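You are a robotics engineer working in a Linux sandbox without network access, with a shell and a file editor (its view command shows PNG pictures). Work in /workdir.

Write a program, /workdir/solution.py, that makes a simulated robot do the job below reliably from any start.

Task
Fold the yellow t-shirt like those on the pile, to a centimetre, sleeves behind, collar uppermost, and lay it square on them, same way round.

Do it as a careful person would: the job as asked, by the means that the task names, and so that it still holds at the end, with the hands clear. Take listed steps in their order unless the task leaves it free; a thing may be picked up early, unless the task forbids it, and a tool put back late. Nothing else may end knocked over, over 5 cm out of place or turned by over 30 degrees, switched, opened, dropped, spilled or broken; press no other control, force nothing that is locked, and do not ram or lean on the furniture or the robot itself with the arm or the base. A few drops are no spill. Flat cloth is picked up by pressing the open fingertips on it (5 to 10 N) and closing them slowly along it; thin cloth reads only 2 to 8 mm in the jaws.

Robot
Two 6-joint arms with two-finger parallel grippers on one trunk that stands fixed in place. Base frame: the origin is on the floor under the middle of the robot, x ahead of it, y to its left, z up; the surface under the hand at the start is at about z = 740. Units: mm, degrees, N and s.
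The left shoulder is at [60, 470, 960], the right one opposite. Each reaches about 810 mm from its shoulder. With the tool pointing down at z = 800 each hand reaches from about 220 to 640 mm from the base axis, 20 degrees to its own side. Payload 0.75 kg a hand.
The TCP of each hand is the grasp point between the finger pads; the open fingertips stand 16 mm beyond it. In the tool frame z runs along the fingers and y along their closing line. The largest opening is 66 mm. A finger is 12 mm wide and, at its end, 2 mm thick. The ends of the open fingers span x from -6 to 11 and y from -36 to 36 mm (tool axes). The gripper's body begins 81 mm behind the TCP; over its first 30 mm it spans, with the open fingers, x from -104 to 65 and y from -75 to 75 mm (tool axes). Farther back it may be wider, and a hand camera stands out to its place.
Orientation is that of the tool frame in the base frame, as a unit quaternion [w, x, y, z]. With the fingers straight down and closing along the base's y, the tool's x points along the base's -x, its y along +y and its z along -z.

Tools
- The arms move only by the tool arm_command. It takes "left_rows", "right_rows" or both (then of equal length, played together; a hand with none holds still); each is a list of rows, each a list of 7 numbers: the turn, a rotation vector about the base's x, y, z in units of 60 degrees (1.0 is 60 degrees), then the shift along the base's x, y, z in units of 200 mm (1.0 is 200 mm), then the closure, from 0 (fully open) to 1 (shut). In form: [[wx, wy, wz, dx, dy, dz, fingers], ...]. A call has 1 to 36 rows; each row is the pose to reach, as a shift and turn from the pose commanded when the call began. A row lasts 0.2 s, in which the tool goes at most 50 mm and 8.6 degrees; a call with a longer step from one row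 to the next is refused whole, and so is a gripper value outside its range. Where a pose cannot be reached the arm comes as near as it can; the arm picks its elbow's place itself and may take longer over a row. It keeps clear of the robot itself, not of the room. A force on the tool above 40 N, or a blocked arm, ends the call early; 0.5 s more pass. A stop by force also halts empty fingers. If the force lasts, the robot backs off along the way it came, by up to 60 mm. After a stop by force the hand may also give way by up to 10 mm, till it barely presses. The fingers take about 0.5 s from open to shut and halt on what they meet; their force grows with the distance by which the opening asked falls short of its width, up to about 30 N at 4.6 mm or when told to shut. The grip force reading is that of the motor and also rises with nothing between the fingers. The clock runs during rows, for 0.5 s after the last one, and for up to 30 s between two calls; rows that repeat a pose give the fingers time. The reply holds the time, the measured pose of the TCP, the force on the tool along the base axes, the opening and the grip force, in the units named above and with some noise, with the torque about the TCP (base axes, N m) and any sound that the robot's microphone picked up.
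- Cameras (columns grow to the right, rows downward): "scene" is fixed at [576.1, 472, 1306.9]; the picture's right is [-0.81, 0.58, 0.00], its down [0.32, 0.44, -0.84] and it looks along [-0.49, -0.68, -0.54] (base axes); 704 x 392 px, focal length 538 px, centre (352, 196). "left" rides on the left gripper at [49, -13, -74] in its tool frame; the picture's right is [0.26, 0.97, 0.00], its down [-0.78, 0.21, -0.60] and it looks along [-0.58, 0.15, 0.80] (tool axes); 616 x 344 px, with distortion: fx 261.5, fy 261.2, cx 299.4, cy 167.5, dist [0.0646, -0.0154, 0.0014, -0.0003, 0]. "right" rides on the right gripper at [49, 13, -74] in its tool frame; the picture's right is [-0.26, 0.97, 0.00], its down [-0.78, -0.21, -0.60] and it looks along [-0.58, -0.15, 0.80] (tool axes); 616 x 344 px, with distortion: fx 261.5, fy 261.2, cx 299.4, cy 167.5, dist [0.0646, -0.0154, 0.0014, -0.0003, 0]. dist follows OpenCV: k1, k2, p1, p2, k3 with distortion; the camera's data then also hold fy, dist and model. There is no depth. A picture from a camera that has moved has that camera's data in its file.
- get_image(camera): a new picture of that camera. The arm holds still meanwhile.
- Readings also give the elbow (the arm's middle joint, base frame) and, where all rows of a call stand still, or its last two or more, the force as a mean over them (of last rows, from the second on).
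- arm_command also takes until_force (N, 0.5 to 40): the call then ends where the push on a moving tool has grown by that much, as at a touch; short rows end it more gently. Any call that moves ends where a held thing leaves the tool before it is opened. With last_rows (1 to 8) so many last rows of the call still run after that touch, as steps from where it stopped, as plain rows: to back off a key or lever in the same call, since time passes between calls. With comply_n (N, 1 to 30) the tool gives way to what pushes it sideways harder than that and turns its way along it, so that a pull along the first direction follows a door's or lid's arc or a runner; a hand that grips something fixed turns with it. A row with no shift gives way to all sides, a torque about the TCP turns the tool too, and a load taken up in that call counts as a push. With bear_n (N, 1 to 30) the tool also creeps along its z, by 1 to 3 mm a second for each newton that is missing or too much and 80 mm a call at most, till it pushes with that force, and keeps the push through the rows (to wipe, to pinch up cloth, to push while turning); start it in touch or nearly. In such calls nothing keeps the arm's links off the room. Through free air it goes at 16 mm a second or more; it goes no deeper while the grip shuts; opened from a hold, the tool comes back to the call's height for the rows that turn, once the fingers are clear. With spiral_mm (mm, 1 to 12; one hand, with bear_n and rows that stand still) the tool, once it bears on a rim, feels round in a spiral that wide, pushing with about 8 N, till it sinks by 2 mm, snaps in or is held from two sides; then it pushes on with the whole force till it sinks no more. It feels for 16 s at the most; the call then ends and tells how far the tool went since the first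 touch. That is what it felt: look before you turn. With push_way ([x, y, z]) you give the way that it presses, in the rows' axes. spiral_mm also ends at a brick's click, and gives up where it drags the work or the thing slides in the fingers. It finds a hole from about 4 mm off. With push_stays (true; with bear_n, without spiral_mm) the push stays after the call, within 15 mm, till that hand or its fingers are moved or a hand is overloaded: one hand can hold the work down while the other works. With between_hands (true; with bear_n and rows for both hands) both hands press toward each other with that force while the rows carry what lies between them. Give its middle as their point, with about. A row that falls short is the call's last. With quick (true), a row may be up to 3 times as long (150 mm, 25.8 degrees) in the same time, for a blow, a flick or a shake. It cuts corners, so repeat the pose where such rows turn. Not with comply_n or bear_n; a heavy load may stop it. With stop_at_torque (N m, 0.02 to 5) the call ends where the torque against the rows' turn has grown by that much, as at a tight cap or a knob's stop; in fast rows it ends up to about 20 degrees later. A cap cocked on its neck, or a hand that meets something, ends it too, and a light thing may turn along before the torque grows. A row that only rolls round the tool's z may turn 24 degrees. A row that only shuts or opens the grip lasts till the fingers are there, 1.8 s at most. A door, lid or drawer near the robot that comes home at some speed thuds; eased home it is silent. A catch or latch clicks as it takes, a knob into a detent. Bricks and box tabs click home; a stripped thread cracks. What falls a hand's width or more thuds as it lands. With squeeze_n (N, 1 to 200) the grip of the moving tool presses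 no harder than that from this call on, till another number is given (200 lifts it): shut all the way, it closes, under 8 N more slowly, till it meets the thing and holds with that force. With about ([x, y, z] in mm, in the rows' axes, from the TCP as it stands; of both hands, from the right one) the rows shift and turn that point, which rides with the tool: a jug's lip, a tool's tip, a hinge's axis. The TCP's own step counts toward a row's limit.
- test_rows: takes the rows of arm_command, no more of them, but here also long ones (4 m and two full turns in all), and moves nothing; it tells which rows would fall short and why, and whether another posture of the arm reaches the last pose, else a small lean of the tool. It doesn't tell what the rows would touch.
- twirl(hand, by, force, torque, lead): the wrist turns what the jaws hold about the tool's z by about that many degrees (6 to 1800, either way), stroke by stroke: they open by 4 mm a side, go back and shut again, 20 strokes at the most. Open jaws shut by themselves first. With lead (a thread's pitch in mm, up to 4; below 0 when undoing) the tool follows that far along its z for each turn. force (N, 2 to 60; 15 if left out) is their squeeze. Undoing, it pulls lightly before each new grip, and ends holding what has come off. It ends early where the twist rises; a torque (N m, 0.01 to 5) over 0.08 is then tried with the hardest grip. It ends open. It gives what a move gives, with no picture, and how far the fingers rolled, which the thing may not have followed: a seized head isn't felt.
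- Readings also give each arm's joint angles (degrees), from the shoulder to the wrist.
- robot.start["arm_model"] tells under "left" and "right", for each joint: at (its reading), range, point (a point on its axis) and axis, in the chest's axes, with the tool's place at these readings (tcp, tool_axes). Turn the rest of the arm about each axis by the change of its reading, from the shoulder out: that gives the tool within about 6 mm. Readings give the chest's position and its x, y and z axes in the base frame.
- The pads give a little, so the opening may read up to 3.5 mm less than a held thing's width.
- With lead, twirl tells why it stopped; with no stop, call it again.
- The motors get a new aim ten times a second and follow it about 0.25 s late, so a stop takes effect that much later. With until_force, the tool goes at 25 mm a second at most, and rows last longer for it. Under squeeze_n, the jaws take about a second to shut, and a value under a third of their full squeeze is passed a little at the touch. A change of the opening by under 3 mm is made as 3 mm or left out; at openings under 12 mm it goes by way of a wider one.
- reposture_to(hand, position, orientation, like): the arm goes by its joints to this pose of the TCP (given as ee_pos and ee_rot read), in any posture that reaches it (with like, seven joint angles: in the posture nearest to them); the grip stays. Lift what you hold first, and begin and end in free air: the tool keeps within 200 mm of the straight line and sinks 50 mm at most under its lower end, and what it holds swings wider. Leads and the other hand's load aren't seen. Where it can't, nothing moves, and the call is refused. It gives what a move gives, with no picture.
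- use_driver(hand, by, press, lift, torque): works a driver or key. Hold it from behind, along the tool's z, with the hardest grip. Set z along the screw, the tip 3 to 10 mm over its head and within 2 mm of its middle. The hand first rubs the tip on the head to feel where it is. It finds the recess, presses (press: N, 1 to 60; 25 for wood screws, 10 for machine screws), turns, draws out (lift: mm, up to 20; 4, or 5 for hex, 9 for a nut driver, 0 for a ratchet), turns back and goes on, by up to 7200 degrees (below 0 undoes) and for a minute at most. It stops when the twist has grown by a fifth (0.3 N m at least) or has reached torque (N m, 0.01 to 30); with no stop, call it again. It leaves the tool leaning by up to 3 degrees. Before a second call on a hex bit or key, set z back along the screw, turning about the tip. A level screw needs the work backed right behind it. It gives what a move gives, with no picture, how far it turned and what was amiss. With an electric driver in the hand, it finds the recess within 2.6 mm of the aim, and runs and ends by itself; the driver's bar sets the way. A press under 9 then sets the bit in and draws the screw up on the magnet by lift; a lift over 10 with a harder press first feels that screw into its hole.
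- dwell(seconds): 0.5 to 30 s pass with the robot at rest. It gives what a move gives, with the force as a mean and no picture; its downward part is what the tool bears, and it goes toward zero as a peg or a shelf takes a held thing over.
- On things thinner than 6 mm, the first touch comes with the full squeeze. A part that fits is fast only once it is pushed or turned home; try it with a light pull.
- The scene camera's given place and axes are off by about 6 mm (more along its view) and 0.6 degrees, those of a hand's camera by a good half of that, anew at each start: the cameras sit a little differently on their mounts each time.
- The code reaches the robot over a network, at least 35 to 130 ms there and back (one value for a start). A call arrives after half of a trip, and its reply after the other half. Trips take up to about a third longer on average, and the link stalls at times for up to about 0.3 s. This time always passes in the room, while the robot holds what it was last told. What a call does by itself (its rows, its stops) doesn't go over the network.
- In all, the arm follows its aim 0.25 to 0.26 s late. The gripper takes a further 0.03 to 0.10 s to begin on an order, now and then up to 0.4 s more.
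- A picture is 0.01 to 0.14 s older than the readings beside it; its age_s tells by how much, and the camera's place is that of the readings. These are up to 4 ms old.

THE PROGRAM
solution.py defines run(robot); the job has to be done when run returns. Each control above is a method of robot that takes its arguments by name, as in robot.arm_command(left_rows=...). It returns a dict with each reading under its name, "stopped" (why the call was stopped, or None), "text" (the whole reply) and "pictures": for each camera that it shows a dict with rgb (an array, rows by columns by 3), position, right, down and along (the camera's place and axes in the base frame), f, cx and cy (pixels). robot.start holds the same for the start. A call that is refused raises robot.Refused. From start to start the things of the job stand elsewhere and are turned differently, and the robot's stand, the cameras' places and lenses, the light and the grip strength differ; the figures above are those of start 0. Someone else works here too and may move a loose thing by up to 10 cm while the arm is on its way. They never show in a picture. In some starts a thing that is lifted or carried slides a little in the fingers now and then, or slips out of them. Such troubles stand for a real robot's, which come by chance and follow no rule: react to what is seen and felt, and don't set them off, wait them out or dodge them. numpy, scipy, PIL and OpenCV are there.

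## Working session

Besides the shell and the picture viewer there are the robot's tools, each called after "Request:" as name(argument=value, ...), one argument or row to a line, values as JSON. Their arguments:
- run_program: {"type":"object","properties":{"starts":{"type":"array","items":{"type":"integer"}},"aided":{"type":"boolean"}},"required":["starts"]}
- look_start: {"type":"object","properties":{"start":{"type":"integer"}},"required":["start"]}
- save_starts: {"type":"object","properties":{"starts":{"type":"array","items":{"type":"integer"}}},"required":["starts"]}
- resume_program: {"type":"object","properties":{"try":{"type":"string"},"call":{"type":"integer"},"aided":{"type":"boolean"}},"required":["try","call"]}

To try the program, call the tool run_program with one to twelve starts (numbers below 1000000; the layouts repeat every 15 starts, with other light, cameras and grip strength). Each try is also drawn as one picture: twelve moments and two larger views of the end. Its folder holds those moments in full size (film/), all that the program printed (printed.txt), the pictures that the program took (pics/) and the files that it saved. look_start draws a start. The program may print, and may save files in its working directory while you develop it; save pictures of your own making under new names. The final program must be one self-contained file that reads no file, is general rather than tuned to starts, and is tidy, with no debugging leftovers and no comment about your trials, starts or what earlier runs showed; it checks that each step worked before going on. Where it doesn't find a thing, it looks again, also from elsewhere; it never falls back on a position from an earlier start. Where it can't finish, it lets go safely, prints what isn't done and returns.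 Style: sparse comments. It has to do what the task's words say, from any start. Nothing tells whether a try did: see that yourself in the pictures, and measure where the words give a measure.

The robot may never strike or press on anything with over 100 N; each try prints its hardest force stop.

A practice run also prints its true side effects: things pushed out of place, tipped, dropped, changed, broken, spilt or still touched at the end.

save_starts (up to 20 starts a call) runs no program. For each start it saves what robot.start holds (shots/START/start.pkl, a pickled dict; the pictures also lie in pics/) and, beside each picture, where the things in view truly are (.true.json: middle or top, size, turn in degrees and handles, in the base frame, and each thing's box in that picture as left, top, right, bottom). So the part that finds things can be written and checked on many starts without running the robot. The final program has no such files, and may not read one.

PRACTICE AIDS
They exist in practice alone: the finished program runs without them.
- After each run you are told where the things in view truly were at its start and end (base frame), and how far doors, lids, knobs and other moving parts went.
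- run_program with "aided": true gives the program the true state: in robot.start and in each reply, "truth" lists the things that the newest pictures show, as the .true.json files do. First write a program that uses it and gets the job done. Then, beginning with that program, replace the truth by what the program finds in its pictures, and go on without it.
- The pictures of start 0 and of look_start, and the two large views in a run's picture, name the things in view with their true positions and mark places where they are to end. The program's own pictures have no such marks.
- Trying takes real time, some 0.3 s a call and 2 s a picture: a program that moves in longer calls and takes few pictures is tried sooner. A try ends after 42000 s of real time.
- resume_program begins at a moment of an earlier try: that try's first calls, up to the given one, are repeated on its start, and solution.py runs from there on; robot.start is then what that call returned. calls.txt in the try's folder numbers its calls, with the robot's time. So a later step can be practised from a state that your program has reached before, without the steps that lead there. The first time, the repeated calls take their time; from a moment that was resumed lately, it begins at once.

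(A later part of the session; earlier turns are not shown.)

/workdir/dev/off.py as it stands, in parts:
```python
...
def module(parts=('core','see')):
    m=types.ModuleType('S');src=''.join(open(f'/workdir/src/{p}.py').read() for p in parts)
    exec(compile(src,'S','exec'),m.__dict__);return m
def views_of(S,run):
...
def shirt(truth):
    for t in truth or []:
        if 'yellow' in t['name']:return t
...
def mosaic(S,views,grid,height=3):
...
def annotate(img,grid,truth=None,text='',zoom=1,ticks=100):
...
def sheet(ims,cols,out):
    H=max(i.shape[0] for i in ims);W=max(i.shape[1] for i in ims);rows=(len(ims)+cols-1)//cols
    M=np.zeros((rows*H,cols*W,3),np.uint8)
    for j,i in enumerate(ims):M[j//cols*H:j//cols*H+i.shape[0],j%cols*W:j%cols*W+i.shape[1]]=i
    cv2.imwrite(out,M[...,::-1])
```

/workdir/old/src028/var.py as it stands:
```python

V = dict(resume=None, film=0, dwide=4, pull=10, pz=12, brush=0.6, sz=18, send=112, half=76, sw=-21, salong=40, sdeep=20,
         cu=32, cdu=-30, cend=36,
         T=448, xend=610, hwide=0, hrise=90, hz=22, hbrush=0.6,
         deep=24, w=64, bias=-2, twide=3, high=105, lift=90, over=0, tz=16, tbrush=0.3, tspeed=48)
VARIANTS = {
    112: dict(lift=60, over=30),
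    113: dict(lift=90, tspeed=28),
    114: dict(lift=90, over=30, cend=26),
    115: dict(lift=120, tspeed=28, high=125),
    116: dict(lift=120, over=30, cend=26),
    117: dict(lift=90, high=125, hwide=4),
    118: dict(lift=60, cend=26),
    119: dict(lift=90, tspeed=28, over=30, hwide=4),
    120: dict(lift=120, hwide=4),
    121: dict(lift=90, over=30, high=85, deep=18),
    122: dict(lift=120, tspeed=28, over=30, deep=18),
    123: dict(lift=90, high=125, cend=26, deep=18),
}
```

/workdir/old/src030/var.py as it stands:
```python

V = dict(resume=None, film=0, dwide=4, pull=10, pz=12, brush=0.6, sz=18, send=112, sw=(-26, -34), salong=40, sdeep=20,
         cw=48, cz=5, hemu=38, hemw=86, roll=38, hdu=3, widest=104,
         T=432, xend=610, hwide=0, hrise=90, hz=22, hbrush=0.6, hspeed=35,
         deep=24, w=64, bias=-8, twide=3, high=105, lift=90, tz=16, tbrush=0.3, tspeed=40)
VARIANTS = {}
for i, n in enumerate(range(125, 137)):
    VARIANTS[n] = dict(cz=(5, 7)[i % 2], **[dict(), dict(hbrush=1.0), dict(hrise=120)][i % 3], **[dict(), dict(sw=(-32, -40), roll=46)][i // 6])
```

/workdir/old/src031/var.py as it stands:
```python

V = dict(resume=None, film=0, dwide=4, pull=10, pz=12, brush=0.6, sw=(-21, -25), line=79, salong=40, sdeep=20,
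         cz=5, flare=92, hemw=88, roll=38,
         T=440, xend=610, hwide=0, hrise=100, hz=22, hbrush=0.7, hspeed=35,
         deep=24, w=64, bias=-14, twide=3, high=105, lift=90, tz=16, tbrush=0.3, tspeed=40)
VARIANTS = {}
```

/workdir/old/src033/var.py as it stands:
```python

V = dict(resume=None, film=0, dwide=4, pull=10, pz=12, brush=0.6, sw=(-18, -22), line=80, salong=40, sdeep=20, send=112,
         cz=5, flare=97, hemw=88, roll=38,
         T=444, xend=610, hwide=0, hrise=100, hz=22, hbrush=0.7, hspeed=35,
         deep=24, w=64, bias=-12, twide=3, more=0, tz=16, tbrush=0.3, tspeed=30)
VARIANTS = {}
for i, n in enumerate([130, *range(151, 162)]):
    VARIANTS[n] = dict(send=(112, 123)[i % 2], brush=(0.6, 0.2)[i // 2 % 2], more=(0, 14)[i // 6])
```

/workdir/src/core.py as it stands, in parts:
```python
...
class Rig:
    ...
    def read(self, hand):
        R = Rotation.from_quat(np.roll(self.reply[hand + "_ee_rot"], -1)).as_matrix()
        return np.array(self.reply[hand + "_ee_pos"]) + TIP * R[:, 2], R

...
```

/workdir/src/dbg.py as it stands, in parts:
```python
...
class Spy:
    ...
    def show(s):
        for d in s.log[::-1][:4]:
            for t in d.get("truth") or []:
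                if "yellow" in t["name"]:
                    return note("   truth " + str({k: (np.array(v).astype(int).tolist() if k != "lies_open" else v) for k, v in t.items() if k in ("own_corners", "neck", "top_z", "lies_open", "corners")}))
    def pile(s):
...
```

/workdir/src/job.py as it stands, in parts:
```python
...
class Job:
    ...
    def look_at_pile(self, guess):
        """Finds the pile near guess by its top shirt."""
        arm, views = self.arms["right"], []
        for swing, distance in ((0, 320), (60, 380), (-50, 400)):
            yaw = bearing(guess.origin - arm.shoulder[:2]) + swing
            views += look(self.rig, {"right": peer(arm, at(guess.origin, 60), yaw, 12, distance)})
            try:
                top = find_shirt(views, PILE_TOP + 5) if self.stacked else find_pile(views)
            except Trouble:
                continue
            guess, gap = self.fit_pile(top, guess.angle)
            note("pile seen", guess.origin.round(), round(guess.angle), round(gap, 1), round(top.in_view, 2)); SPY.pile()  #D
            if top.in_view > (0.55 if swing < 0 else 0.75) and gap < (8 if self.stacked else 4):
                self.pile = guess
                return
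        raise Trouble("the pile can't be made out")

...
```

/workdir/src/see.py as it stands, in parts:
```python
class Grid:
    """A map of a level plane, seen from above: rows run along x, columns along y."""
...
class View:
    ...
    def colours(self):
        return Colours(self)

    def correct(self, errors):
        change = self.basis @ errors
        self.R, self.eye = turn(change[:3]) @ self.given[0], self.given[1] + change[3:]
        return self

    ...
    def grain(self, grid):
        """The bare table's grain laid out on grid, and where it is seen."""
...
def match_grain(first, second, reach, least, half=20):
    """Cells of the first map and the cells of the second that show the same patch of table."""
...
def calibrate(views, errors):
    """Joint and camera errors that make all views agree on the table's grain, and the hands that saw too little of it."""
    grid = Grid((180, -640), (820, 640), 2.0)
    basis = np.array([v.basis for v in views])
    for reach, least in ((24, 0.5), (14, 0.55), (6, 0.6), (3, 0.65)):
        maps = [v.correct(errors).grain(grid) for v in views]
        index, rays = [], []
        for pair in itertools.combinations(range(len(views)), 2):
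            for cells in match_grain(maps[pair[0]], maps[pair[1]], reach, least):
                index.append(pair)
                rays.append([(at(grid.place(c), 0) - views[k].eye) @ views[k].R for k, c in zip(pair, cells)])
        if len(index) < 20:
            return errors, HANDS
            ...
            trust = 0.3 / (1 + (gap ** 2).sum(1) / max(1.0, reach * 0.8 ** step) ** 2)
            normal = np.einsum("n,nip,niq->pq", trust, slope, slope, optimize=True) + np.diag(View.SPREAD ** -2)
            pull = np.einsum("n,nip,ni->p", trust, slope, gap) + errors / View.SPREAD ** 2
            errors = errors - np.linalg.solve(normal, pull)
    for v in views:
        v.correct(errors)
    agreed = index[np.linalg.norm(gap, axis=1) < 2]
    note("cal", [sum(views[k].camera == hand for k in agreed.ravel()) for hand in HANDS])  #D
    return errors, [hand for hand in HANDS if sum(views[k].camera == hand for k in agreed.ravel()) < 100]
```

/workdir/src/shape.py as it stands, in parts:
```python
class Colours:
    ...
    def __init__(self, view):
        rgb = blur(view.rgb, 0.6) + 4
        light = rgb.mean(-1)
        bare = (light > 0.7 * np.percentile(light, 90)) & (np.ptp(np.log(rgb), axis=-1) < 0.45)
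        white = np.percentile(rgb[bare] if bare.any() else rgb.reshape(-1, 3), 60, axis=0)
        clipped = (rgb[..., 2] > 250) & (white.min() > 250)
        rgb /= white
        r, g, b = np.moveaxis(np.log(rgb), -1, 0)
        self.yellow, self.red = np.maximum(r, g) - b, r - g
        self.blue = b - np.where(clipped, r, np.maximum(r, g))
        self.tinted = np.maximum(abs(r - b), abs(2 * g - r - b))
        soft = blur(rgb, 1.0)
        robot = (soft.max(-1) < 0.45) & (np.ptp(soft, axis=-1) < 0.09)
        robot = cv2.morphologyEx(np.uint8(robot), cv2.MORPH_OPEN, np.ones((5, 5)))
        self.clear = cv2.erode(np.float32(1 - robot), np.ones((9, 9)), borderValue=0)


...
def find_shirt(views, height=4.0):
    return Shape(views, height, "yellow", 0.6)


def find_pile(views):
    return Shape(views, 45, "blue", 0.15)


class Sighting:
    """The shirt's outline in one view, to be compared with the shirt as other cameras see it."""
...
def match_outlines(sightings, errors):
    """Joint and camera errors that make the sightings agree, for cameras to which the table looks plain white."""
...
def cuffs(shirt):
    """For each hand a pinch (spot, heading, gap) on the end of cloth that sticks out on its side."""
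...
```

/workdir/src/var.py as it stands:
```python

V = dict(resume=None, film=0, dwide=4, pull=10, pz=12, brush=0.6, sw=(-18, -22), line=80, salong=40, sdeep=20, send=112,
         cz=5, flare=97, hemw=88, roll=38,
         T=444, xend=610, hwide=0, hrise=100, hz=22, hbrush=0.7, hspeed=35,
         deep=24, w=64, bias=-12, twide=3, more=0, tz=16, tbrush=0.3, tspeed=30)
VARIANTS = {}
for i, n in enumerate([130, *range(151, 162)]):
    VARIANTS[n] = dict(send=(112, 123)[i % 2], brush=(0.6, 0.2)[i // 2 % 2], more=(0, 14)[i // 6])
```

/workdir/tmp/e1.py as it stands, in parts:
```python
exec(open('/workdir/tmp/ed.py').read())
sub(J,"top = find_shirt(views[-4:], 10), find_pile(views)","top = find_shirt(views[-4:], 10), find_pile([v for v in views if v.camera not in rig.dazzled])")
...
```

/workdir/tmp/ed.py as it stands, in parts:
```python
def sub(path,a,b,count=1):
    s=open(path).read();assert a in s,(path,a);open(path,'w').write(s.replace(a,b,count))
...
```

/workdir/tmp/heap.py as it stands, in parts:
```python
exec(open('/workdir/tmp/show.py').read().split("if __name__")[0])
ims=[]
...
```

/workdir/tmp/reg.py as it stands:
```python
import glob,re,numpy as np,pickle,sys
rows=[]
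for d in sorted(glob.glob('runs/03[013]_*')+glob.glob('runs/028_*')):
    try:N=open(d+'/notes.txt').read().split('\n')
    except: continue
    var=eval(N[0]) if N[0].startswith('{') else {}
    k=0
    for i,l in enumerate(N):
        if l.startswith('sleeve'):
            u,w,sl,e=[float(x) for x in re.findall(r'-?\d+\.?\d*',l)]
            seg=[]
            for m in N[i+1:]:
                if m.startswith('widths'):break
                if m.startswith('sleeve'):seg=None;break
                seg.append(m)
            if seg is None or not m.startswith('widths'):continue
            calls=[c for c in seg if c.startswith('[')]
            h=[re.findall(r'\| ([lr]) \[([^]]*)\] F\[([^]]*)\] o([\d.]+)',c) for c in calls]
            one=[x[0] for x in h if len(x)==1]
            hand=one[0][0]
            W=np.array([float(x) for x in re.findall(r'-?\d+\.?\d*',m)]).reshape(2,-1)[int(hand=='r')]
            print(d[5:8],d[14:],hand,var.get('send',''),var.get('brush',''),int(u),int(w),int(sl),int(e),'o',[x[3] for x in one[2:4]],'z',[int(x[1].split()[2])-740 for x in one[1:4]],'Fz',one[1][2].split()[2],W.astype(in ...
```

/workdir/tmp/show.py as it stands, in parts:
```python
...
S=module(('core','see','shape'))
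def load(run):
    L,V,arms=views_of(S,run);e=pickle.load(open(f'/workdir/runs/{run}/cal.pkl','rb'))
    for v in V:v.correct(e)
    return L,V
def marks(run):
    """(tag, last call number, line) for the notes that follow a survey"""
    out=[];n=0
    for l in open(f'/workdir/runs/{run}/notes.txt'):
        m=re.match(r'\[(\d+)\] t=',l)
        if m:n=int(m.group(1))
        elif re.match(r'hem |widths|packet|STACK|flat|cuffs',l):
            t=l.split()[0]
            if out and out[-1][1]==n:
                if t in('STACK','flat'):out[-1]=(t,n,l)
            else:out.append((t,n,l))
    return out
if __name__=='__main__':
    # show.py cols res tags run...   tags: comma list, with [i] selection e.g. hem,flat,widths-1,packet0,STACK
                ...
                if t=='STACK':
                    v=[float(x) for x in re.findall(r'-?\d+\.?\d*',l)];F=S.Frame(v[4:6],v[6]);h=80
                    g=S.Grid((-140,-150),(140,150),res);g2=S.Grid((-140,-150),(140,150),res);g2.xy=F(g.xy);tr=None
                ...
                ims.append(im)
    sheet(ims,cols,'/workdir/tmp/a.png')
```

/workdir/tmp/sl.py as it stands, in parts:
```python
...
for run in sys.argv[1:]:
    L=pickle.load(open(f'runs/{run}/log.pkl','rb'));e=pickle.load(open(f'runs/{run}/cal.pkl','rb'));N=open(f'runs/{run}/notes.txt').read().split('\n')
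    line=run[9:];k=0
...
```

```bash
cd /workdir; grep -o 'send=[0-9]*' old/src030/var.py; python tmp/reg.py | tr -d "',[]" | awk '$1>=30' > tmp/reg.txt; python - <<'E'
import numpy as np
R=[]
for l in open('/workdir/tmp/reg.txt'):
    t=l.split()
    if t[1] in('130','135'):continue
    i=t.index('o');send=int(t[3]) if t[0]=='033' else 112;brush=float(t[4]) if t[0]=='033' else .6
    u,w,sl,e=map(float,t[i-4:i]);o=float(t[i+1]);z=float(t[i+6]);F=float(t[i+8]);W=np.array(t[i+9:],float)
    R.append((t[2]=='r',u-send,w-180,sl-20,e+22,o-2.7,z-44,F-10,brush-.6,send-112,*W))
R=np.array(R);names='r du w sl e o z F brush send'.split()
for label,y in(('mid',R[:,10:14]@[.15,.3,.3,.25]),('slope',R[:,13]-R[:,10])):
  for hand in(0,1):
    for f in('e','e w','e w du','e w du sl','e w du sl o','e w du sl z','e w du sl z o brush','e w du send'):
        k=R[:,0]==hand;X=np.c_[np.ones(k.sum()),R[k][:,[names.index(n) for n in f.split()]]];b=np.linalg.lstsq(X,y[k],rcond=None)[0]
        print(label,hand,f,b.round(2),'sd %.1f'%np.sqrt(((X@b-y[k])**2).sum()/(k.sum()-len(b))))
E
```

```text
send=112
mid 0 e [78.21  0.47] sd 2.9
mid 0 e w [77.62  0.48  0.49] sd 2.5
mid 0 e w du [76.31  0.56  0.62  0.1 ] sd 2.5
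mid 0 e w du sl [7.658e+01 5.400e-01 6.100e-01 9.000e-02 6.000e-02] sd 2.5
mid 0 e w du sl o [7.663e+01 5.200e-01 6.100e-01 8.000e-02 6.000e-02 6.100e-01] sd 2.6
mid 0 e w du sl z [ 7.648e+01  5.500e-01  6.200e-01  9.000e-02  5.000e-02 -1.000e-01] sd 2.6
mid 0 e w du sl z o brush [ 7.654e+01  5.300e-01  6.200e-01  8.000e-02  6.000e-02 -9.000e-02
  5.700e-01 -1.500e-01] sd 2.7
mid 0 e w du send [75.19  0.5   0.55  0.16  0.23] sd 2.4
mid 1 e [76.68  0.57] sd 5.2
mid 1 e w [77.95  0.5   0.77] sd 3.7
mid 1 e w du [ 7.81e+01  4.90e-01  7.70e-01 -2.00e-02] sd 3.8
mid 1 e w du sl [ 7.844e+01  5.000e-01  7.500e-01 -4.000e-02 -7.000e-02] sd 3.8
mid 1 e w du sl o [ 7.837e+01  4.900e-01  7.200e-01 -7.000e-02 -9.000e-02 -1.020e+00] sd 3.9
mid 1 e w du sl z [ 7.751e+01  5.400e-01  7.100e-01  1.000e-02 -1.000e-02  3.700e-01] sd 3.5
mid 1 e w du sl z o brush [ 7.788e+01  5.500e-01  6.700e-01 -3.000e-02 -4.000e-02  3.600e-01
 -6.400e-01  2.340e+00] sd 3.6
mid 1 e w du send [79.49  0.53  0.74 -0.13 -0.26] sd 3.8
slope 0 e [-1.35  0.6 ] sd 7.1
slope 0 e w [-2.24  0.62  0.74] sd 6.8
slope 0 e w du [ 8.5  -0.07 -0.32 -0.85] sd 4.8
slope 0 e w du sl [ 7.95 -0.02 -0.29 -0.83 -0.11] sd 4.8
slope 0 e w du sl o [ 7.84  0.02 -0.3  -0.81 -0.13 -1.37] sd 4.9
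slope 0 e w du sl z [ 6.88  0.1  -0.2  -0.87 -0.17 -1.02] sd 4.3
slope 0 e w du sl z o brush [ 6.86  0.02 -0.37 -0.88 -0.14 -1.19 -1.83 -8.13] sd 4.3
slope 0 e w du send [ 5.61 -0.21 -0.51 -0.7   0.6 ] sd 4.4
slope 1 e [0.1  0.17] sd 8.0
slope 1 e w [-0.28  0.19 -0.23] sd 8.0
slope 1 e w du [ 4.53  0.05 -0.14 -0.78] sd 4.9
slope 1 e w du sl [ 2.44 -0.01  0.02 -0.68  0.46] sd 4.6
slope 1 e w du sl o [ 2.51  0.01  0.04 -0.65  0.48  1.05] sd 4.7
slope 1 e w du sl z [ 2.81 -0.02  0.03 -0.7   0.43 -0.15] sd 4.7
slope 1 e w du sl z o brush [ 2.59 -0.02  0.07 -0.66  0.46 -0.13  0.93 -1.48] sd 4.9
slope 1 e w du send [ 2.21 -0.01 -0.09 -0.6   0.43] sd 4.8
```

```bash
cd /workdir; cat > tmp/reg2.py <<'E'
exec(open('/workdir/tmp/show.py').read().split("if __name__")[0])
import glob
num=lambda l:[float(x) for x in re.findall(r'-?\d+\.?\d*',re.sub(r'float64','',l))]
for d in sorted(glob.glob('runs/03[13]_*')):
    N=open(d+'/notes.txt').read().split('\n')
    k=[i for i,l in enumerate(N) if l.startswith('half')]
    if not k:continue
    i=k[0];H=num(N[i]);P=[l for l in N[i:] if l.startswith('packet')][0];Lw=re.search(r'L (\d+) W (\d+)',P).groups()
    sh=[l for l in N[:i] if l.startswith('short')][-1]
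    calls=[re.findall(r'\| [lr] \[([^]]*)\] F\[[^]]*\] o([\d.]+)',c) for c in N[i:i+9] if c.startswith('[')]
    pos=lambda c:[[int(v) for v in x[0].split()] for x in c]
    L=pickle.load(open(d+'/log.pkl','rb'));n=int(re.match(r'\[(\d+)',N[i+1]).group(1))
    T=[shirt(x.get('truth')) for x in L[n-3:n] if shirt(x.get('truth'))][-1];T2=[shirt(x.get('truth')) for x in L[n+6:n+12] if shirt(x.get('truth'))][-1]
    hem=lambda t:np.mean(t['own_corners'][:2],0)
    ln=np.linalg.norm((hem(T)-T['neck'])[:2]);c=np.array(T2['corners']);fold=np.sort(c[:,0])[:2].mean()
    print(d[5:8],d[14:],'rows',np.round(H[:2]),'spans',np.round(H[2:4]),'pull',round(H[4]),sh[8:],'len %.0f'%ln,'o',[x[1] for x in calls[3]],'L',Lw[0],'neck0',int(T['neck'][0]),'neck1',int(T2['neck'][0]),'hem0',int(hem(T)[0]),'hem1',int(hem(T2)[0]),'fold',int(fold))
E
python tmp/reg2.py | tr -d "'[],"
```

```text
031 130 rows 30. 28. spans 53. 46. pull 48 30.  9. len 359 o 3.1 3.1 L 180 neck0 258 neck1 628 hem0 616 hem1 594 fold 444
031 136 rows 36. 30. spans 62. 60. pull 42  7. -3. len 362 o 2.6 2.9 L 187 neck0 255 neck1 628 hem0 615 hem1 590 fold 437
031 137 rows 34. 27. spans 60. 54. pull 52 14.  9. len 348 o 2.9 3.1 L 198 neck0 271 neck1 635 hem0 617 hem1 574 fold 440
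031 138 rows 38. 30. spans 56. 62. pull 51 7. 2. len 353 o 3.1 3.1 L 190 neck0 262 neck1 624 hem0 614 hem1 574 fold 434
031 139 rows 32. 29. spans 52. 58. pull 31 6. 2. len 354 o 2.4 2.4 L 187 neck0 256 neck1 642 hem0 606 hem1 595 fold 455
031 140 rows 40. 28. spans 64. 56. pull 50 17.  9. len 365 o 2.9 2.5 L 186 neck0 264 neck1 626 hem0 628 hem1 588 fold 436
031 141 rows 34. 34. spans 58. 61. pull 67 6. 3. len 361 o 3.0 3.3 L 194 neck0 271 neck1 615 hem0 628 hem1 568 fold 423
031 142 rows 36. 30. spans 58. 62. pull 71 -0. -4. len 365 o 2.5 2.9 L 195 neck0 281 neck1 624 hem0 637 hem1 579 fold 433
031 143 rows 34. 29. spans 63. 56. pull 51 14. 10. len 346 o 3.1 3.4 L 193 neck0 260 neck1 622 hem0 602 hem1 565 fold 431
031 145 rows 35. 32. spans 56. 59. pull 37 -5.  1. len 362 o 3.0 3.2 L 189 neck0 248 neck1 627 hem0 603 hem1 581 fold 442
031 147 rows 29. 32. spans 50. 56. pull 55 8. 8. len 354 o 2.5 2.5 L 185 neck0 270 neck1 626 hem0 623 hem1 588 fold 445
031 150 rows 34. 27. spans 58. 56. pull 58 12. 22. len 358 o 3.1 3.4 L 192 neck0 271 neck1 641 hem0 628 hem1 589 fold 448
033 130 rows 30. 26. spans 57. 46. pull 52 9. 8. len 354 o 3.4 2.3 L 178 neck0 267 neck1 625 hem0 620 hem1 595 fold 442
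033 151 rows 38. 26. spans 60. 52. pull 44 4. 2. len 369 o 3.2 2.9 L 197 neck0 263 neck1 640 hem0 627 hem1 590 fold 441
033 152 rows 32. 33. spans 58. 69. pull 61 13.  6. len 357 o 3.7 2.9 L 204 neck0 275 neck1 644 hem0 631 hem1 575 fold 442
033 153 rows 32. 29. spans 51. 56. pull 63 13.  7. len 367 o 2.2 3.1 L 190 neck0 275 neck1 626 hem0 635 hem1 587 fold 441
033 154 rows 33. 33. spans 58. 62. pull 46 7. 2. len 365 o 2.9 3.1 L 190 neck0 267 neck1 641 hem0 631 hem1 595 fold 448
033 155 rows 35. 20. spans 52. 48. pull 60  4. -1. len 370 o 2.3 2.3 L 184 neck0 283 neck1 647 hem0 649 hem1 621 fold 468
033 157 rows 29. 28. spans 53. 56. pull 63 3. 4. len 369 o 2.8 2.5 L 190 neck0 272 neck1 628 hem0 636 hem1 587 fold 441
033 158 rows 32. 28. spans 56. 56. pull 40 5. 4. len 358 o 2.5 2.5 L 186 neck0 251 neck1 627 hem0 604 hem1 584 fold 439
033 159 rows 28. 26. spans 47. 55. pull 64 7. 4. len 372 o 2.2 1.9 L 188 neck0 284 neck1 630 hem0 653 hem1 608 fold 451
033 160 rows 34. 27. spans 54. 54. pull 46 6. 6. len 355 o 2.2 2.8 L 186 neck0 262 neck1 637 hem0 612 hem1 592 fold 448
033 161 rows 32. 22. spans 48. 52. pull 63 12. 17. len 370 o 2.1 2.8 L 194 neck0 286 neck1 650 hem0 653 hem1 608 fold 459
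```

```bash
cd /workdir; cat > tmp/cal156.py <<'E'
exec(open('/workdir/tmp/show.py').read().split("if __name__")[0])
import glob
for d in sorted(glob.glob('runs/03[13]_*')):
    N=open(d+'/notes.txt').read().split('\n');E=[]
    for a,b in zip(N,N[1:]):
        if a.startswith('pile seen') and b.startswith('   pile'):
            p=[float(x) for x in re.findall(r'-?\d+\.?\d*',a)];q=[float(x) for x in re.findall(r'-?\d+\.?\d*',b)];E.append(np.subtract(p[:2],q[:2]))
    print(d[5:8],d[14:],[l for l in N if l.startswith('cal')][-1][4:],np.mean(E[:3],0).round() if E else '',end=' ; ')
print()
run='033_start156';L,V=load(run);e=pickle.load(open(f'/workdir/runs/{run}/cal.pkl','rb'))
print(e[12:24].round(1))
M=marks(run);first=[v for v in V if 0<v.n<=12];print([(v.n,v.camera) for v in first])
ims=[cv2.resize(v.rgb,(462,258)) for v in first if v.camera!='scene'];sheet(ims,4,'/workdir/tmp/a.png')
e0=e.copy();e0[12:24]=0
for v in V:v.correct(e0)
sh=S.find_shirt([v for v in first if v.camera!='right'],10);sg=[S.Sighting(v,sh,10) for v in first if v.camera=='right']
e1=S.match_outlines(sg,e0);print(e1[12:24].round(1))
for t,n,l in [m for m in M if m[0]=='hem'][:3]:
    W=[v.correct(e1) for v in V if n-3<=v.n<=n+2 and v.camera!='scene'];sh=S.find_shirt([v for v in W if v.camera=='left'],4);sg+=[S.Sighting(v,sh,4) for v in W if v.camera=='right']
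e2=S.match_outlines(sg,e1);print(e2[12:24].round(1))
for ee in(e,e1,e2):
    W=[v.correct(ee) for v in V if 21<=v.n<=26];print([(p.round(),round(a)) for p,a,g in S.cuffs(S.find_shirt(W,10)).values()],S.find_pile([v.correct(ee) for v in V if v.n==14 and v.camera=='right']).middle.round())
E
python tmp/cal156.py; grep -m3 -E '^\[' runs/033_start156/notes.txt | cut -c1-30
```

```text
031 130 [40, 1523] [ 2. -2.] ; 031 136 [893, 639] [ 1. -3.] ; 031 137 [757, 684] [2. 4.] ; 031 138 [903, 1087] [-0.  1.] ; 031 139 [804, 967] [-13.  -5.] ; 031 140 [689, 555] [-2. -3.] ; 031 141 [999, 720] [5. 0.] ; 031 142 [782, 835] [ 5. -7.] ; 031 143 [809, 967] [ 2. -4.] ; 031 145 [690, 738] [ 3. -2.] ; 031 147 [628, 611] [-3. -1.] ; 031 150 [685, 607] [5. 0.] ; 033 130 [42, 1525] [ 2. -5.] ; 033 151 [693, 476] [-1. -3.] ; 033 152 [765, 773] [2. 5.] ; 033 153 [823, 884] [-1.  0.] ; 033 154 [811, 821] [-15.  -4.] ; 033 155 [836, 861] [-3. -2.] ; 033 156 [753, 104] [ 9. -3.] ; 033 157 [792, 753] [ 6. -5.] ; 033 158 [732, 843] [ 2. -3.] ; 033 159 [766, 872] [-1. -1.] ; 033 160 [535, 729] [ 1. -3.] ; 033 161 [847, 833] [-1.  0.] ; 
[-1.1  0.2  0.1  3.9 -2.2 -2.2 -0.1  0.2 -0.   0.3  0.3  0.5]
[(2, 'left'), (3, 'right'), (4, 'scene'), (6, 'left'), (7, 'right'), (9, 'left'), (10, 'right'), (12, 'left')]
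[-0.   0.   0.  -0.1 -0.   0.1  0.  -0.   0.  -0.  -0.   0. ]
[-0.4 -0.2 -0.1  3.3 -1.3 -2.  -0.  -0.  -0.   0.4  0.2 -0.1]
[1] t=2.5 r=6 rows=9 | l [ 278
[5] t=8.0 r=12 rows=15 | l [ 4
[8] t=11.5 r=7 rows=12 | l [ 3Traceback (most recent call last):
  File "/workdir/tmp/cal156.py", line 22, in <module>
    W=[v.correct(ee) for v in V if 21<=v.n<=26];print([(p.round(),round(a)) for p,a,g in S.cuffs(S.find_shirt(W,10)).values()],S.find_pile([v.correct(ee) for v in V if v.n==14 and v.camera=='right']).middle.round())
                                                                                                                               ~~~~~~~~~~~^^^^^^^^^^^^^^^^^^^^^^^^^^^^^^^^^^^^^^^^^^^^^^^^^^^^^^^^^^^^^
  File "S", line 519, in find_pile
  File "S", line 458, in __init__
S.Trouble: no blue shirt is in sight
```

View /workdir/tmp/a.png

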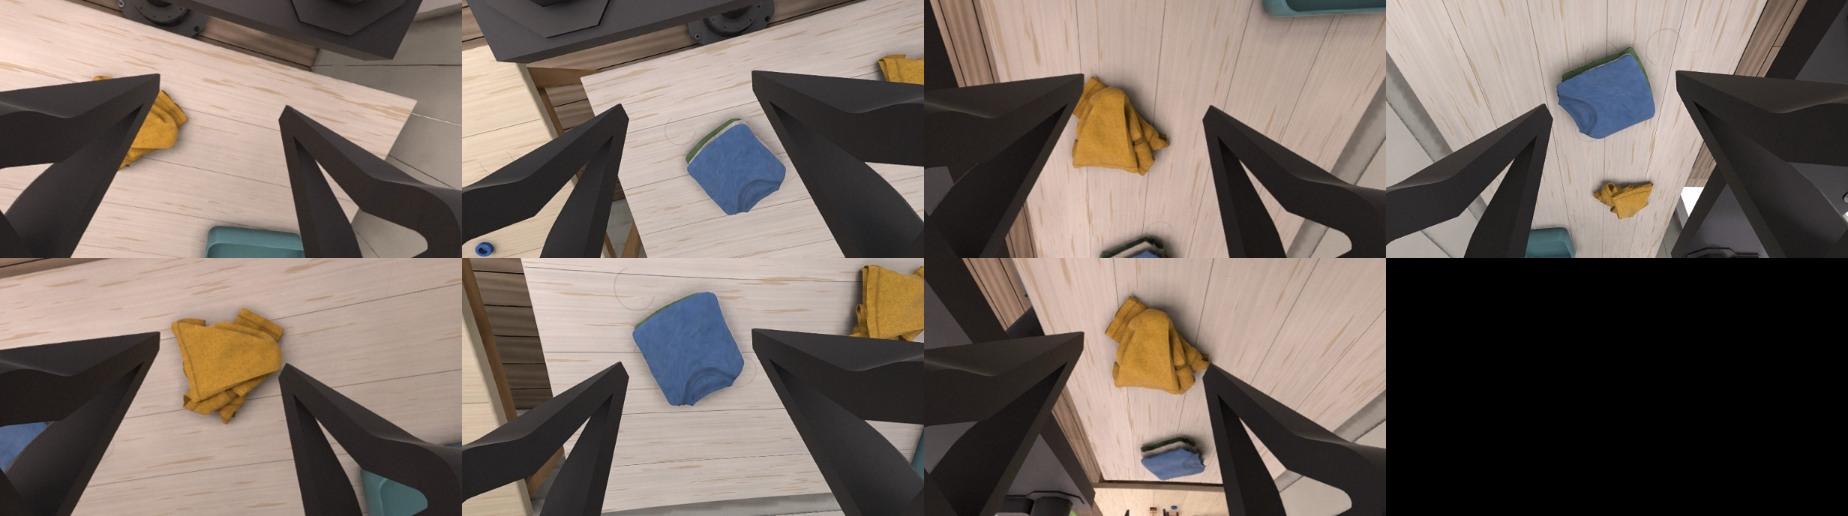

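```bash
cd /workdir; cat > tmp/cal156b.py <<'E'
exec(open('/workdir/tmp/show.py').read().split("if __name__")[0])
import itertools
run=sys.argv[1];L,V=load(run);e=pickle.load(open(f'/workdir/runs/{run}/cal.pkl','rb'))
W=[v for v in V if 0<v.n<=13];grid=S.Grid((180,-640),(820,640),2.0)
ims=[]
for name,ee,reach,least in(('zero',0*e,24,.5),('cal',e,24,.5),('cal',e,3,.65)):
    maps=[v.correct(ee).grain(grid) for v in W];print(name,[int(m[1].sum()/1000) for m in maps])
    for a,b in itertools.combinations(range(len(W)),2):
        m=S.match_grain(maps[a],maps[b],reach,least)
        if len(m) and 'right' in(W[a].camera,W[b].camera):d=2*(m[:,1]-m[:,0]);print('  ',W[a].n,W[a].camera[0],W[b].n,W[b].camera[0],len(m),np.median(d,0).round(),np.median(abs(d-np.median(d,0)),0).round(),end=';')
    print()
sheet([np.dstack([np.uint8(np.clip((128+2500*m[0])*m[1],0,255))[::-1,::-1]]*3)[::2,::2] for m in maps],3,'/workdir/tmp/a.png')
E
python tmp/cal156b.py 033_start156 | tr -s ' '
```

```text
zero [57, 53, 73, 58, 81, 58, 45, 51, 47]
 2 l 3 r 2 [45. 42.] [0. 2.]; 2 l 7 r 16 [11. -2.] [21. 24.]; 2 l 13 r 18 [5. 9.] [15. 18.]; 3 r 4 s 3 [-30. -16.] [0. 0.]; 3 r 6 l 3 [-12. 4.] [0. 2.]; 3 r 7 r 31 [-11. 21.] [5. 6.]; 3 r 9 l 3 [-15. 4.] [0. 6.]; 3 r 10 r 38 [-8. 10.] [5. 3.]; 3 r 12 l 5 [-22. 27.] [0. 8.]; 4 s 7 r 14 [ 20. -12.] [11. 30.]; 4 s 13 r 25 [ 15. -26.] [ 5. 18.]; 6 l 7 r 19 [12. 4.] [20. 22.]; 6 l 10 r 1 [ 11. -46.] [0. 0.]; 6 l 13 r 13 [ 13. -10.] [ 5. 24.]; 7 r 9 l 18 [-9. 16.] [21. 20.]; 7 r 10 r 28 [ 3. -6.] [5. 6.]; 7 r 12 l 6 [-32. 29.] [9. 3.]; 7 r 13 r 9 [-1. 3.] [20. 16.]; 9 l 13 r 34 [ 6. -40.] [5. 5.]; 12 l 13 r 13 [ 20. -45.] [2. 2.];
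cal [59, 53, 74, 62, 81, 59, 45, 52, 46]
 2 l 3 r 9 [ 1. -10.] [0. 1.]; 2 l 7 r 50 [ 2. -23.] [4. 7.]; 2 l 10 r 1 [ 2. -4.] [0. 0.]; 2 l 13 r 58 [ 1. -10.] [2. 7.]; 3 r 4 s 15 [-1. 9.] [0. 2.]; 3 r 6 l 17 [-1. 6.] [1. 2.]; 3 r 7 r 37 [ 2. -1.] [2. 3.]; 3 r 9 l 16 [-2. 7.] [1. 3.]; 3 r 10 r 35 [-0. 1.] [1. 1.]; 3 r 12 l 13 [-1. 10.] [0. 2.]; 3 r 13 r 3 [6. 8.] [0. 1.]; 4 s 7 r 59 [ 5. -22.] [4. 8.]; 4 s 10 r 7 [ 3. -9.] [0. 2.]; 4 s 13 r 57 [ 3. -11.] [3. 7.]; 6 l 7 r 78 [ 2. -13.] [3. 5.]; 6 l 10 r 23 [ 2. -3.] [1. 3.]; 6 l 13 r 23 [ 0. -8.] [1. 7.]; 7 r 9 l 54 [-1. 16.] [3. 5.]; 7 r 10 r 32 [-2. 2.] [1. 2.]; 7 r 12 l 58 [-5. 14.] [3. 4.]; 7 r 13 r 38 [-0. 18.] [2. 3.]; 9 l 10 r 8 [-2. -4.] [0. 2.]; 9 l 13 r 55 [ 1. -7.] [2. 8.]; 10 r 12 l 12 [-3. 4.] [0. 3.]; 12 l 13 r 23 [-0. -2.] [0. 2.];
cal [59, 53, 74, 62, 81, 59, 45, 52, 46]
 2 l 10 r 1 [ 2. -4.] [0. 0.]; 2 l 13 r 12 [-0. -2.] [0. 1.]; 3 r 4 s 1 [-2. 5.] [0. 0.]; 3 r 6 l 7 [2. 4.] [1. 1.]; 3 r 7 r 21 [ 1. -0.] [1. 1.]; 3 r 9 l 4 [-0. 4.] [3. 0.]; 3 r 10 r 30 [-0. 1.] [1. 1.]; 4 s 10 r 2 [ 3. -3.] [0. 0.]; 4 s 13 r 9 [-1. 1.] [1. 2.]; 6 l 7 r 2 [ 3. -4.] [1. 0.]; 6 l 10 r 13 [ 2. -2.] [1. 1.]; 6 l 13 r 6 [-0. 0.] [0. 1.]; 7 r 10 r 22 [-1. 1.] [1. 2.]; 7 r 12 l 1 [4. 3.] [0. 0.]; 9 l 10 r 4 [-2. -1.] [0. 1.]; 9 l 13 r 14 [-0. 1.] [0. 1.]; 10 r 12 l 7 [-3. 2.] [0. 1.]; 12 l 13 r 13 [-0. -1.] [0. 1.];
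```

View /workdir/tmp/a.png

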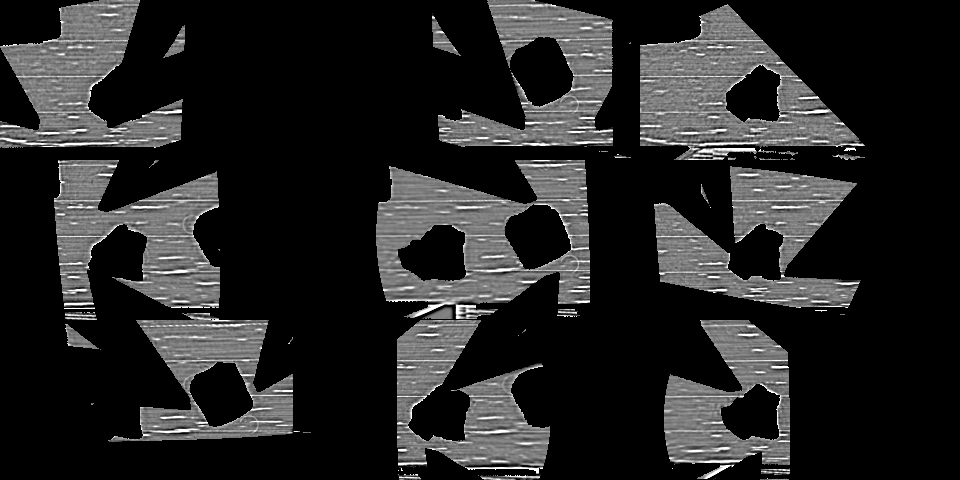

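```bash
cd /workdir; cat > tmp/cal2.py <<'E'
exec(open('/workdir/tmp/show.py').read().split("if __name__")[0])
import glob,time
src=''.join(open(f'/workdir/src/{p}.py').read() for p in('core','see','shape'))
old="((24, 0.5), (14, 0.55), (6, 0.6), (3, 0.65))";assert old in src
S2=types.ModuleType('S');exec(src.replace(old,"((30, 0.5), (24, 0.5), (18, 0.5), (14, 0.55), (6, 0.6), (3, 0.65))"),S2.__dict__)
S2.note=lambda *a:print(a[1],end=' ')
for d in sys.argv[1:]:
    L,V,arms=views_of(S2,d);e=pickle.load(open(f'/workdir/runs/{d}/cal.pkl','rb'))
    W=[v for v in V if 0<v.n<=13];t=time.time();print(d,[l for l in open(f'runs/{d}/notes.txt') if l.startswith('cal')][0][4:-1],end=' ')
    e2,dz=S2.calibrate(W,0*e);print(dz,np.abs(e2-e)[[0,3,4,5,12,15,16,17]].round(1),round(time.time()-t),flush=True)
    del L,V
E
python tmp/cal2.py $(cd runs; ls -d 033_*) 031_start139 031_start147; grep -A1 '^pile seen' runs/033_start154/notes.txt | head -20
```

```text
033_start130 [7, 423] [9, 366] ['left'] [2.4 0.2 1.8 0.8 0.1 0.1 0.3 0. ] 28
033_start151 [693, 476] [619, 414] [] [0.  0.  0.1 0.  0.  0.  0.1 0. ] 27
033_start152 [765, 773] [692, 683] [] [0.1 0.  0.  0.  0.  0.  0.1 0.1] 28
033_start153 [823, 884] [745, 774] [] [0. 0. 0. 0. 0. 0. 0. 0.] 33
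033_start154 [811, 821] [722, 726] [] [0.  0.  0.  0.  0.  0.  0.1 0. ] 33
033_start155 [836, 861] [774, 759] [] [0.  0.  0.  0.  0.  0.  0.1 0. ] 28
033_start156 [753, 104] [1027, 704] [] [0.  0.1 0.  0.1 0.4 0.8 0.3 0.1] 36
033_start157 [792, 753] [684, 641] [] [0.  0.  0.  0.  0.  0.  0.1 0. ] 32
033_start158 [732, 843] [592, 698] [] [0. 0. 0. 0. 0. 0. 0. 0.] 34
033_start159 [766, 872] [716, 798] [] [0.  0.  0.1 0.  0.  0.  0.  0. ] 33
033_start160 [535, 729] [454, 607] [] [0. 0. 0. 0. 0. 0. 0. 0.] 31
033_start161 [847, 833] [716, 673] [] [0.  0.  0.1 0.  0.  0.  0.  0. ] 32
031_start139 [804, 967] [691, 817] [] [0. 0. 0. 0. 0. 0. 0. 0.] 32
031_start147 [628, 611] [549, 520] [] [0. 0. 0. 0. 0. 0. 0. 0.] 28
pile seen [ 364. -420.] 5 1.3 1.0
   pile [(380, -417, 6), (381, -408, 7), (376, -415, 4)]
--
pile seen [ 350. -323.] 12 1.0 1.0
   pile [(365, -319, 13), (364, -310, 14), (360, -317, 12)]
--
pile seen [ 337. -272.] 20 0.9 1.0
   pile [(350, -267, 21), (348, -259, 22), (345, -265, 20)]
--
pile seen [ 337. -271.] 20 1.0 1.0
   pile [(350, -267, 21), (348, -259, 22), (345, -265, 20)]
--
pile seen [ 337. -270.] 20 2.4 1.0
   pile [(350, -267, 21), (348, -259, 22), (345, -265, 20)]
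--
pile seen [ 347. -327.] 4 2.6 0.92
   pile [(361, -325, 5), (362, -317, 6), (359, -317, 5)]
--
pile seen [ 364. -420.] 0 2.4 1.0
   pile [(379, -418, 1), (380, -411, 3), (377, -412, 1)]
```

```bash
cd /workdir; cat > tmp/dz.py <<'E'
exec(open('/workdir/tmp/show.py').read().split("if __name__")[0])
run='033_start130';L,V=load(run);M=marks(run);ims=[]
for tag in('STACK','packet','widths'):
    t,n,l=[m for m in M if m[0]==tag][-1]
    for v in [v for v in V if n-3<=v.n<=n+2 and v.camera=='left']:
        y=v.colours.yellow;print(tag,v.n,np.percentile(v.rgb.reshape(-1,3),[60,90],axis=0).round().tolist())
        ims+=[cv2.resize(v.rgb,(400,223)),cv2.resize(cv2.applyColorMap(np.uint8(np.clip(y,0,1.2)*212),cv2.COLORMAP_JET)[...,::-1],(400,223))]
sheet(ims,4,'/workdir/tmp/a.png')
E
python tmp/dz.py
```

```text
STACK 156 [[254.0, 254.0, 252.0], [255.0, 255.0, 255.0]]
STACK 159 [[254.0, 254.0, 254.0], [255.0, 255.0, 255.0]]
packet 144 [[254.0, 254.0, 253.0], [255.0, 255.0, 255.0]]
packet 147 [[254.0, 254.0, 254.0], [255.0, 255.0, 255.0]]
widths 110 [[253.0, 253.0, 252.0], [255.0, 255.0, 255.0]]
widths 113 [[254.0, 254.0, 253.0], [255.0, 255.0, 255.0]]
```

View /workdir/tmp/a.png

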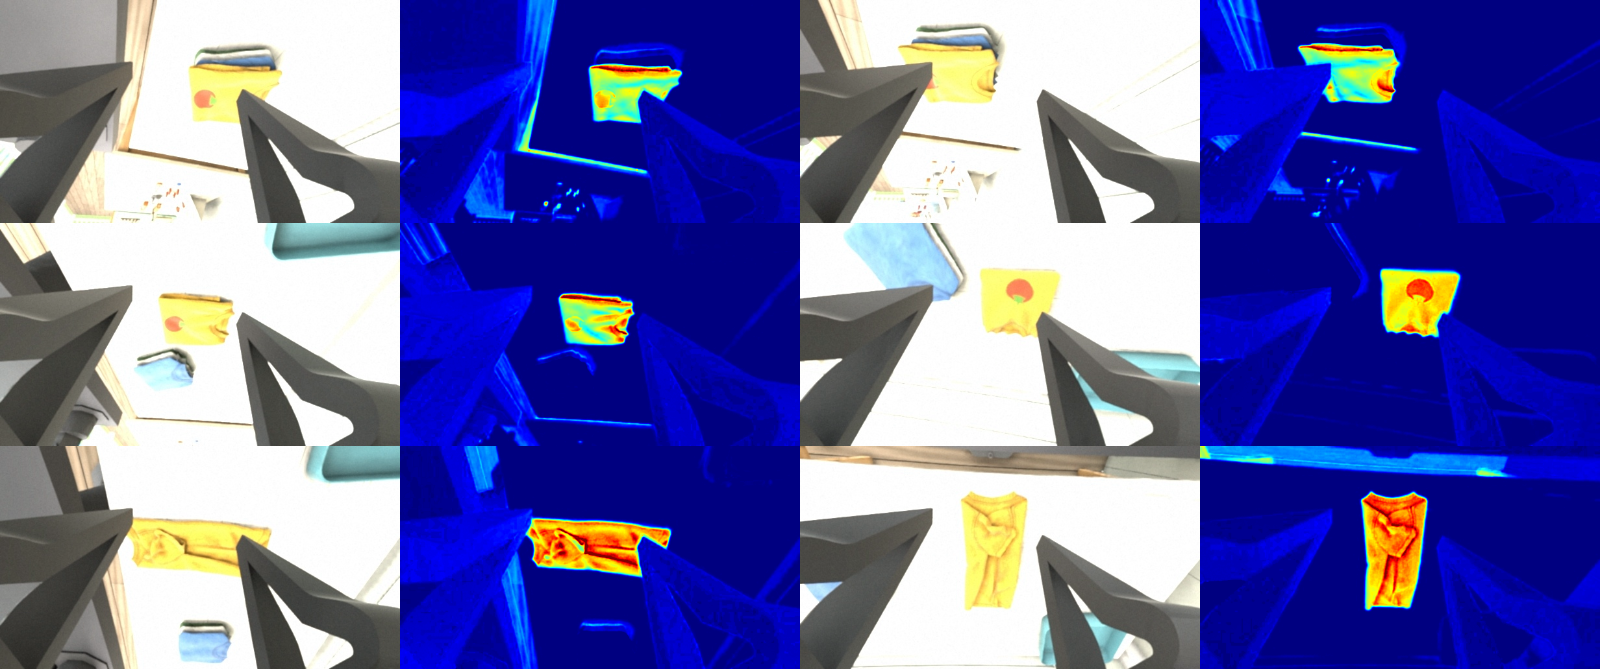

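```bash
cd /workdir; cat tmp/ed.py; cat > tmp/e34.py <<'E'
exec(open('/workdir/tmp/ed.py').read())
sub('/workdir/src/see.py',"((24, 0.5), (14, 0.55), (6, 0.6), (3, 0.65))","((30, 0.5), (24, 0.5), (18, 0.5), (14, 0.55), (6, 0.6), (3, 0.65))")
sub('/workdir/src/see.py',"for k in agreed.ravel()) < 100]","for k in agreed.ravel()) < 150]")
P='/workdir/src/shape.py'
sub(P,"""        clipped = (rgb[..., 2] > 250) & (white.min() > 250)
""","""        glare = np.clip((white.min() - 240) / 15, 0, 1)
        pale, clipped = glare * (rgb[..., 0] > 235), (rgb[..., 2] > 250) & (glare > 0.65)
""")
sub(P,"self.yellow, self.red = np.maximum(r, g) - b, r - g","self.yellow, self.red = np.float32((np.maximum(r, g) - b) * (1 + 0.8 * pale)), r - g")
sub(P,"(soft.max(-1) < 0.45)","(soft.max(-1) < 0.45 + 0.15 * glare)")
E
python tmp/e34.py; cat > tmp/dz2.py <<'E'
exec(open('/workdir/tmp/show.py').read().split("if __name__")[0])
ims=[]
for run in('033_start130','031_start130'):
  L,V=load(run);M=marks(run)
  for tag,h in(('flat',4),('widths',6),('packet',12),('STACK',66)):
    t,n,l=[m for m in M if m[0]==tag][-1];W=[v for v in V if n-3<=v.n<=n+2 and v.camera!='scene']
    a=S.find_shirt(W,h);b=S.find_shirt([v for v in W if v.camera=='right'],h);c=b.middle;g=S.Grid(c-240,c+240,1.4)
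    im,px=annotate(mosaic(S,[v for v in W if v.camera=='right'],g,h),g,W[-1].truth,tag)
    for s,col in((b,(0,0,255)),(a,(0,255,0))):
        for p in s.rim:im[px(p)[::-1]]=col
    ims.append(im)
sheet(ims,4,'/workdir/tmp/a.png')
E
python tmp/dz2.py
```

```text
def sub(path,a,b,count=1):
    s=open(path).read();assert a in s,(path,a);open(path,'w').write(s.replace(a,b,count))
def between(path,a,b,new):
    s=open(path).read();i=s.index(a);j=s.index(b,i) if b else len(s);open(path,'w').write(s[:i]+new+s[j:])
J='/workdir/src/job.py'Traceback (most recent call last):
  File "/workdir/tmp/dz2.py", line 6, in <module>
    t,n,l=[m for m in M if m[0]==tag][-1];W=[v for v in V if n-3<=v.n<=n+2 and v.camera!='scene']
          ~~~~~~~~~~~~~~~~~~~~~~~~~~~^^^^
IndexError: list index out of range
```

View /workdir/tmp/a.png

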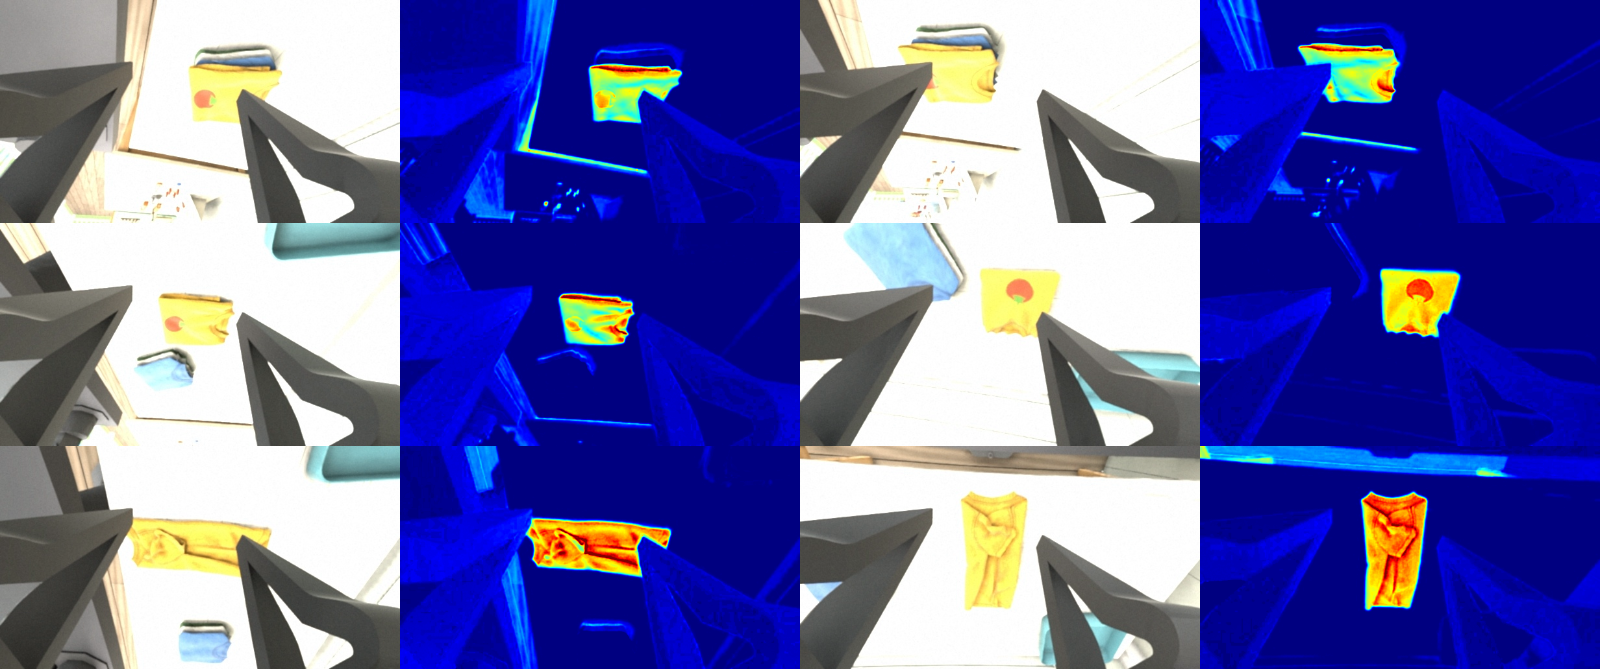

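```bash
cd /workdir; sed -i "s/for run in('033_start130','031_start130')/for run in('033_start130',)/" tmp/dz2.py; python tmp/dz2.py
```

```text
(no output)
```

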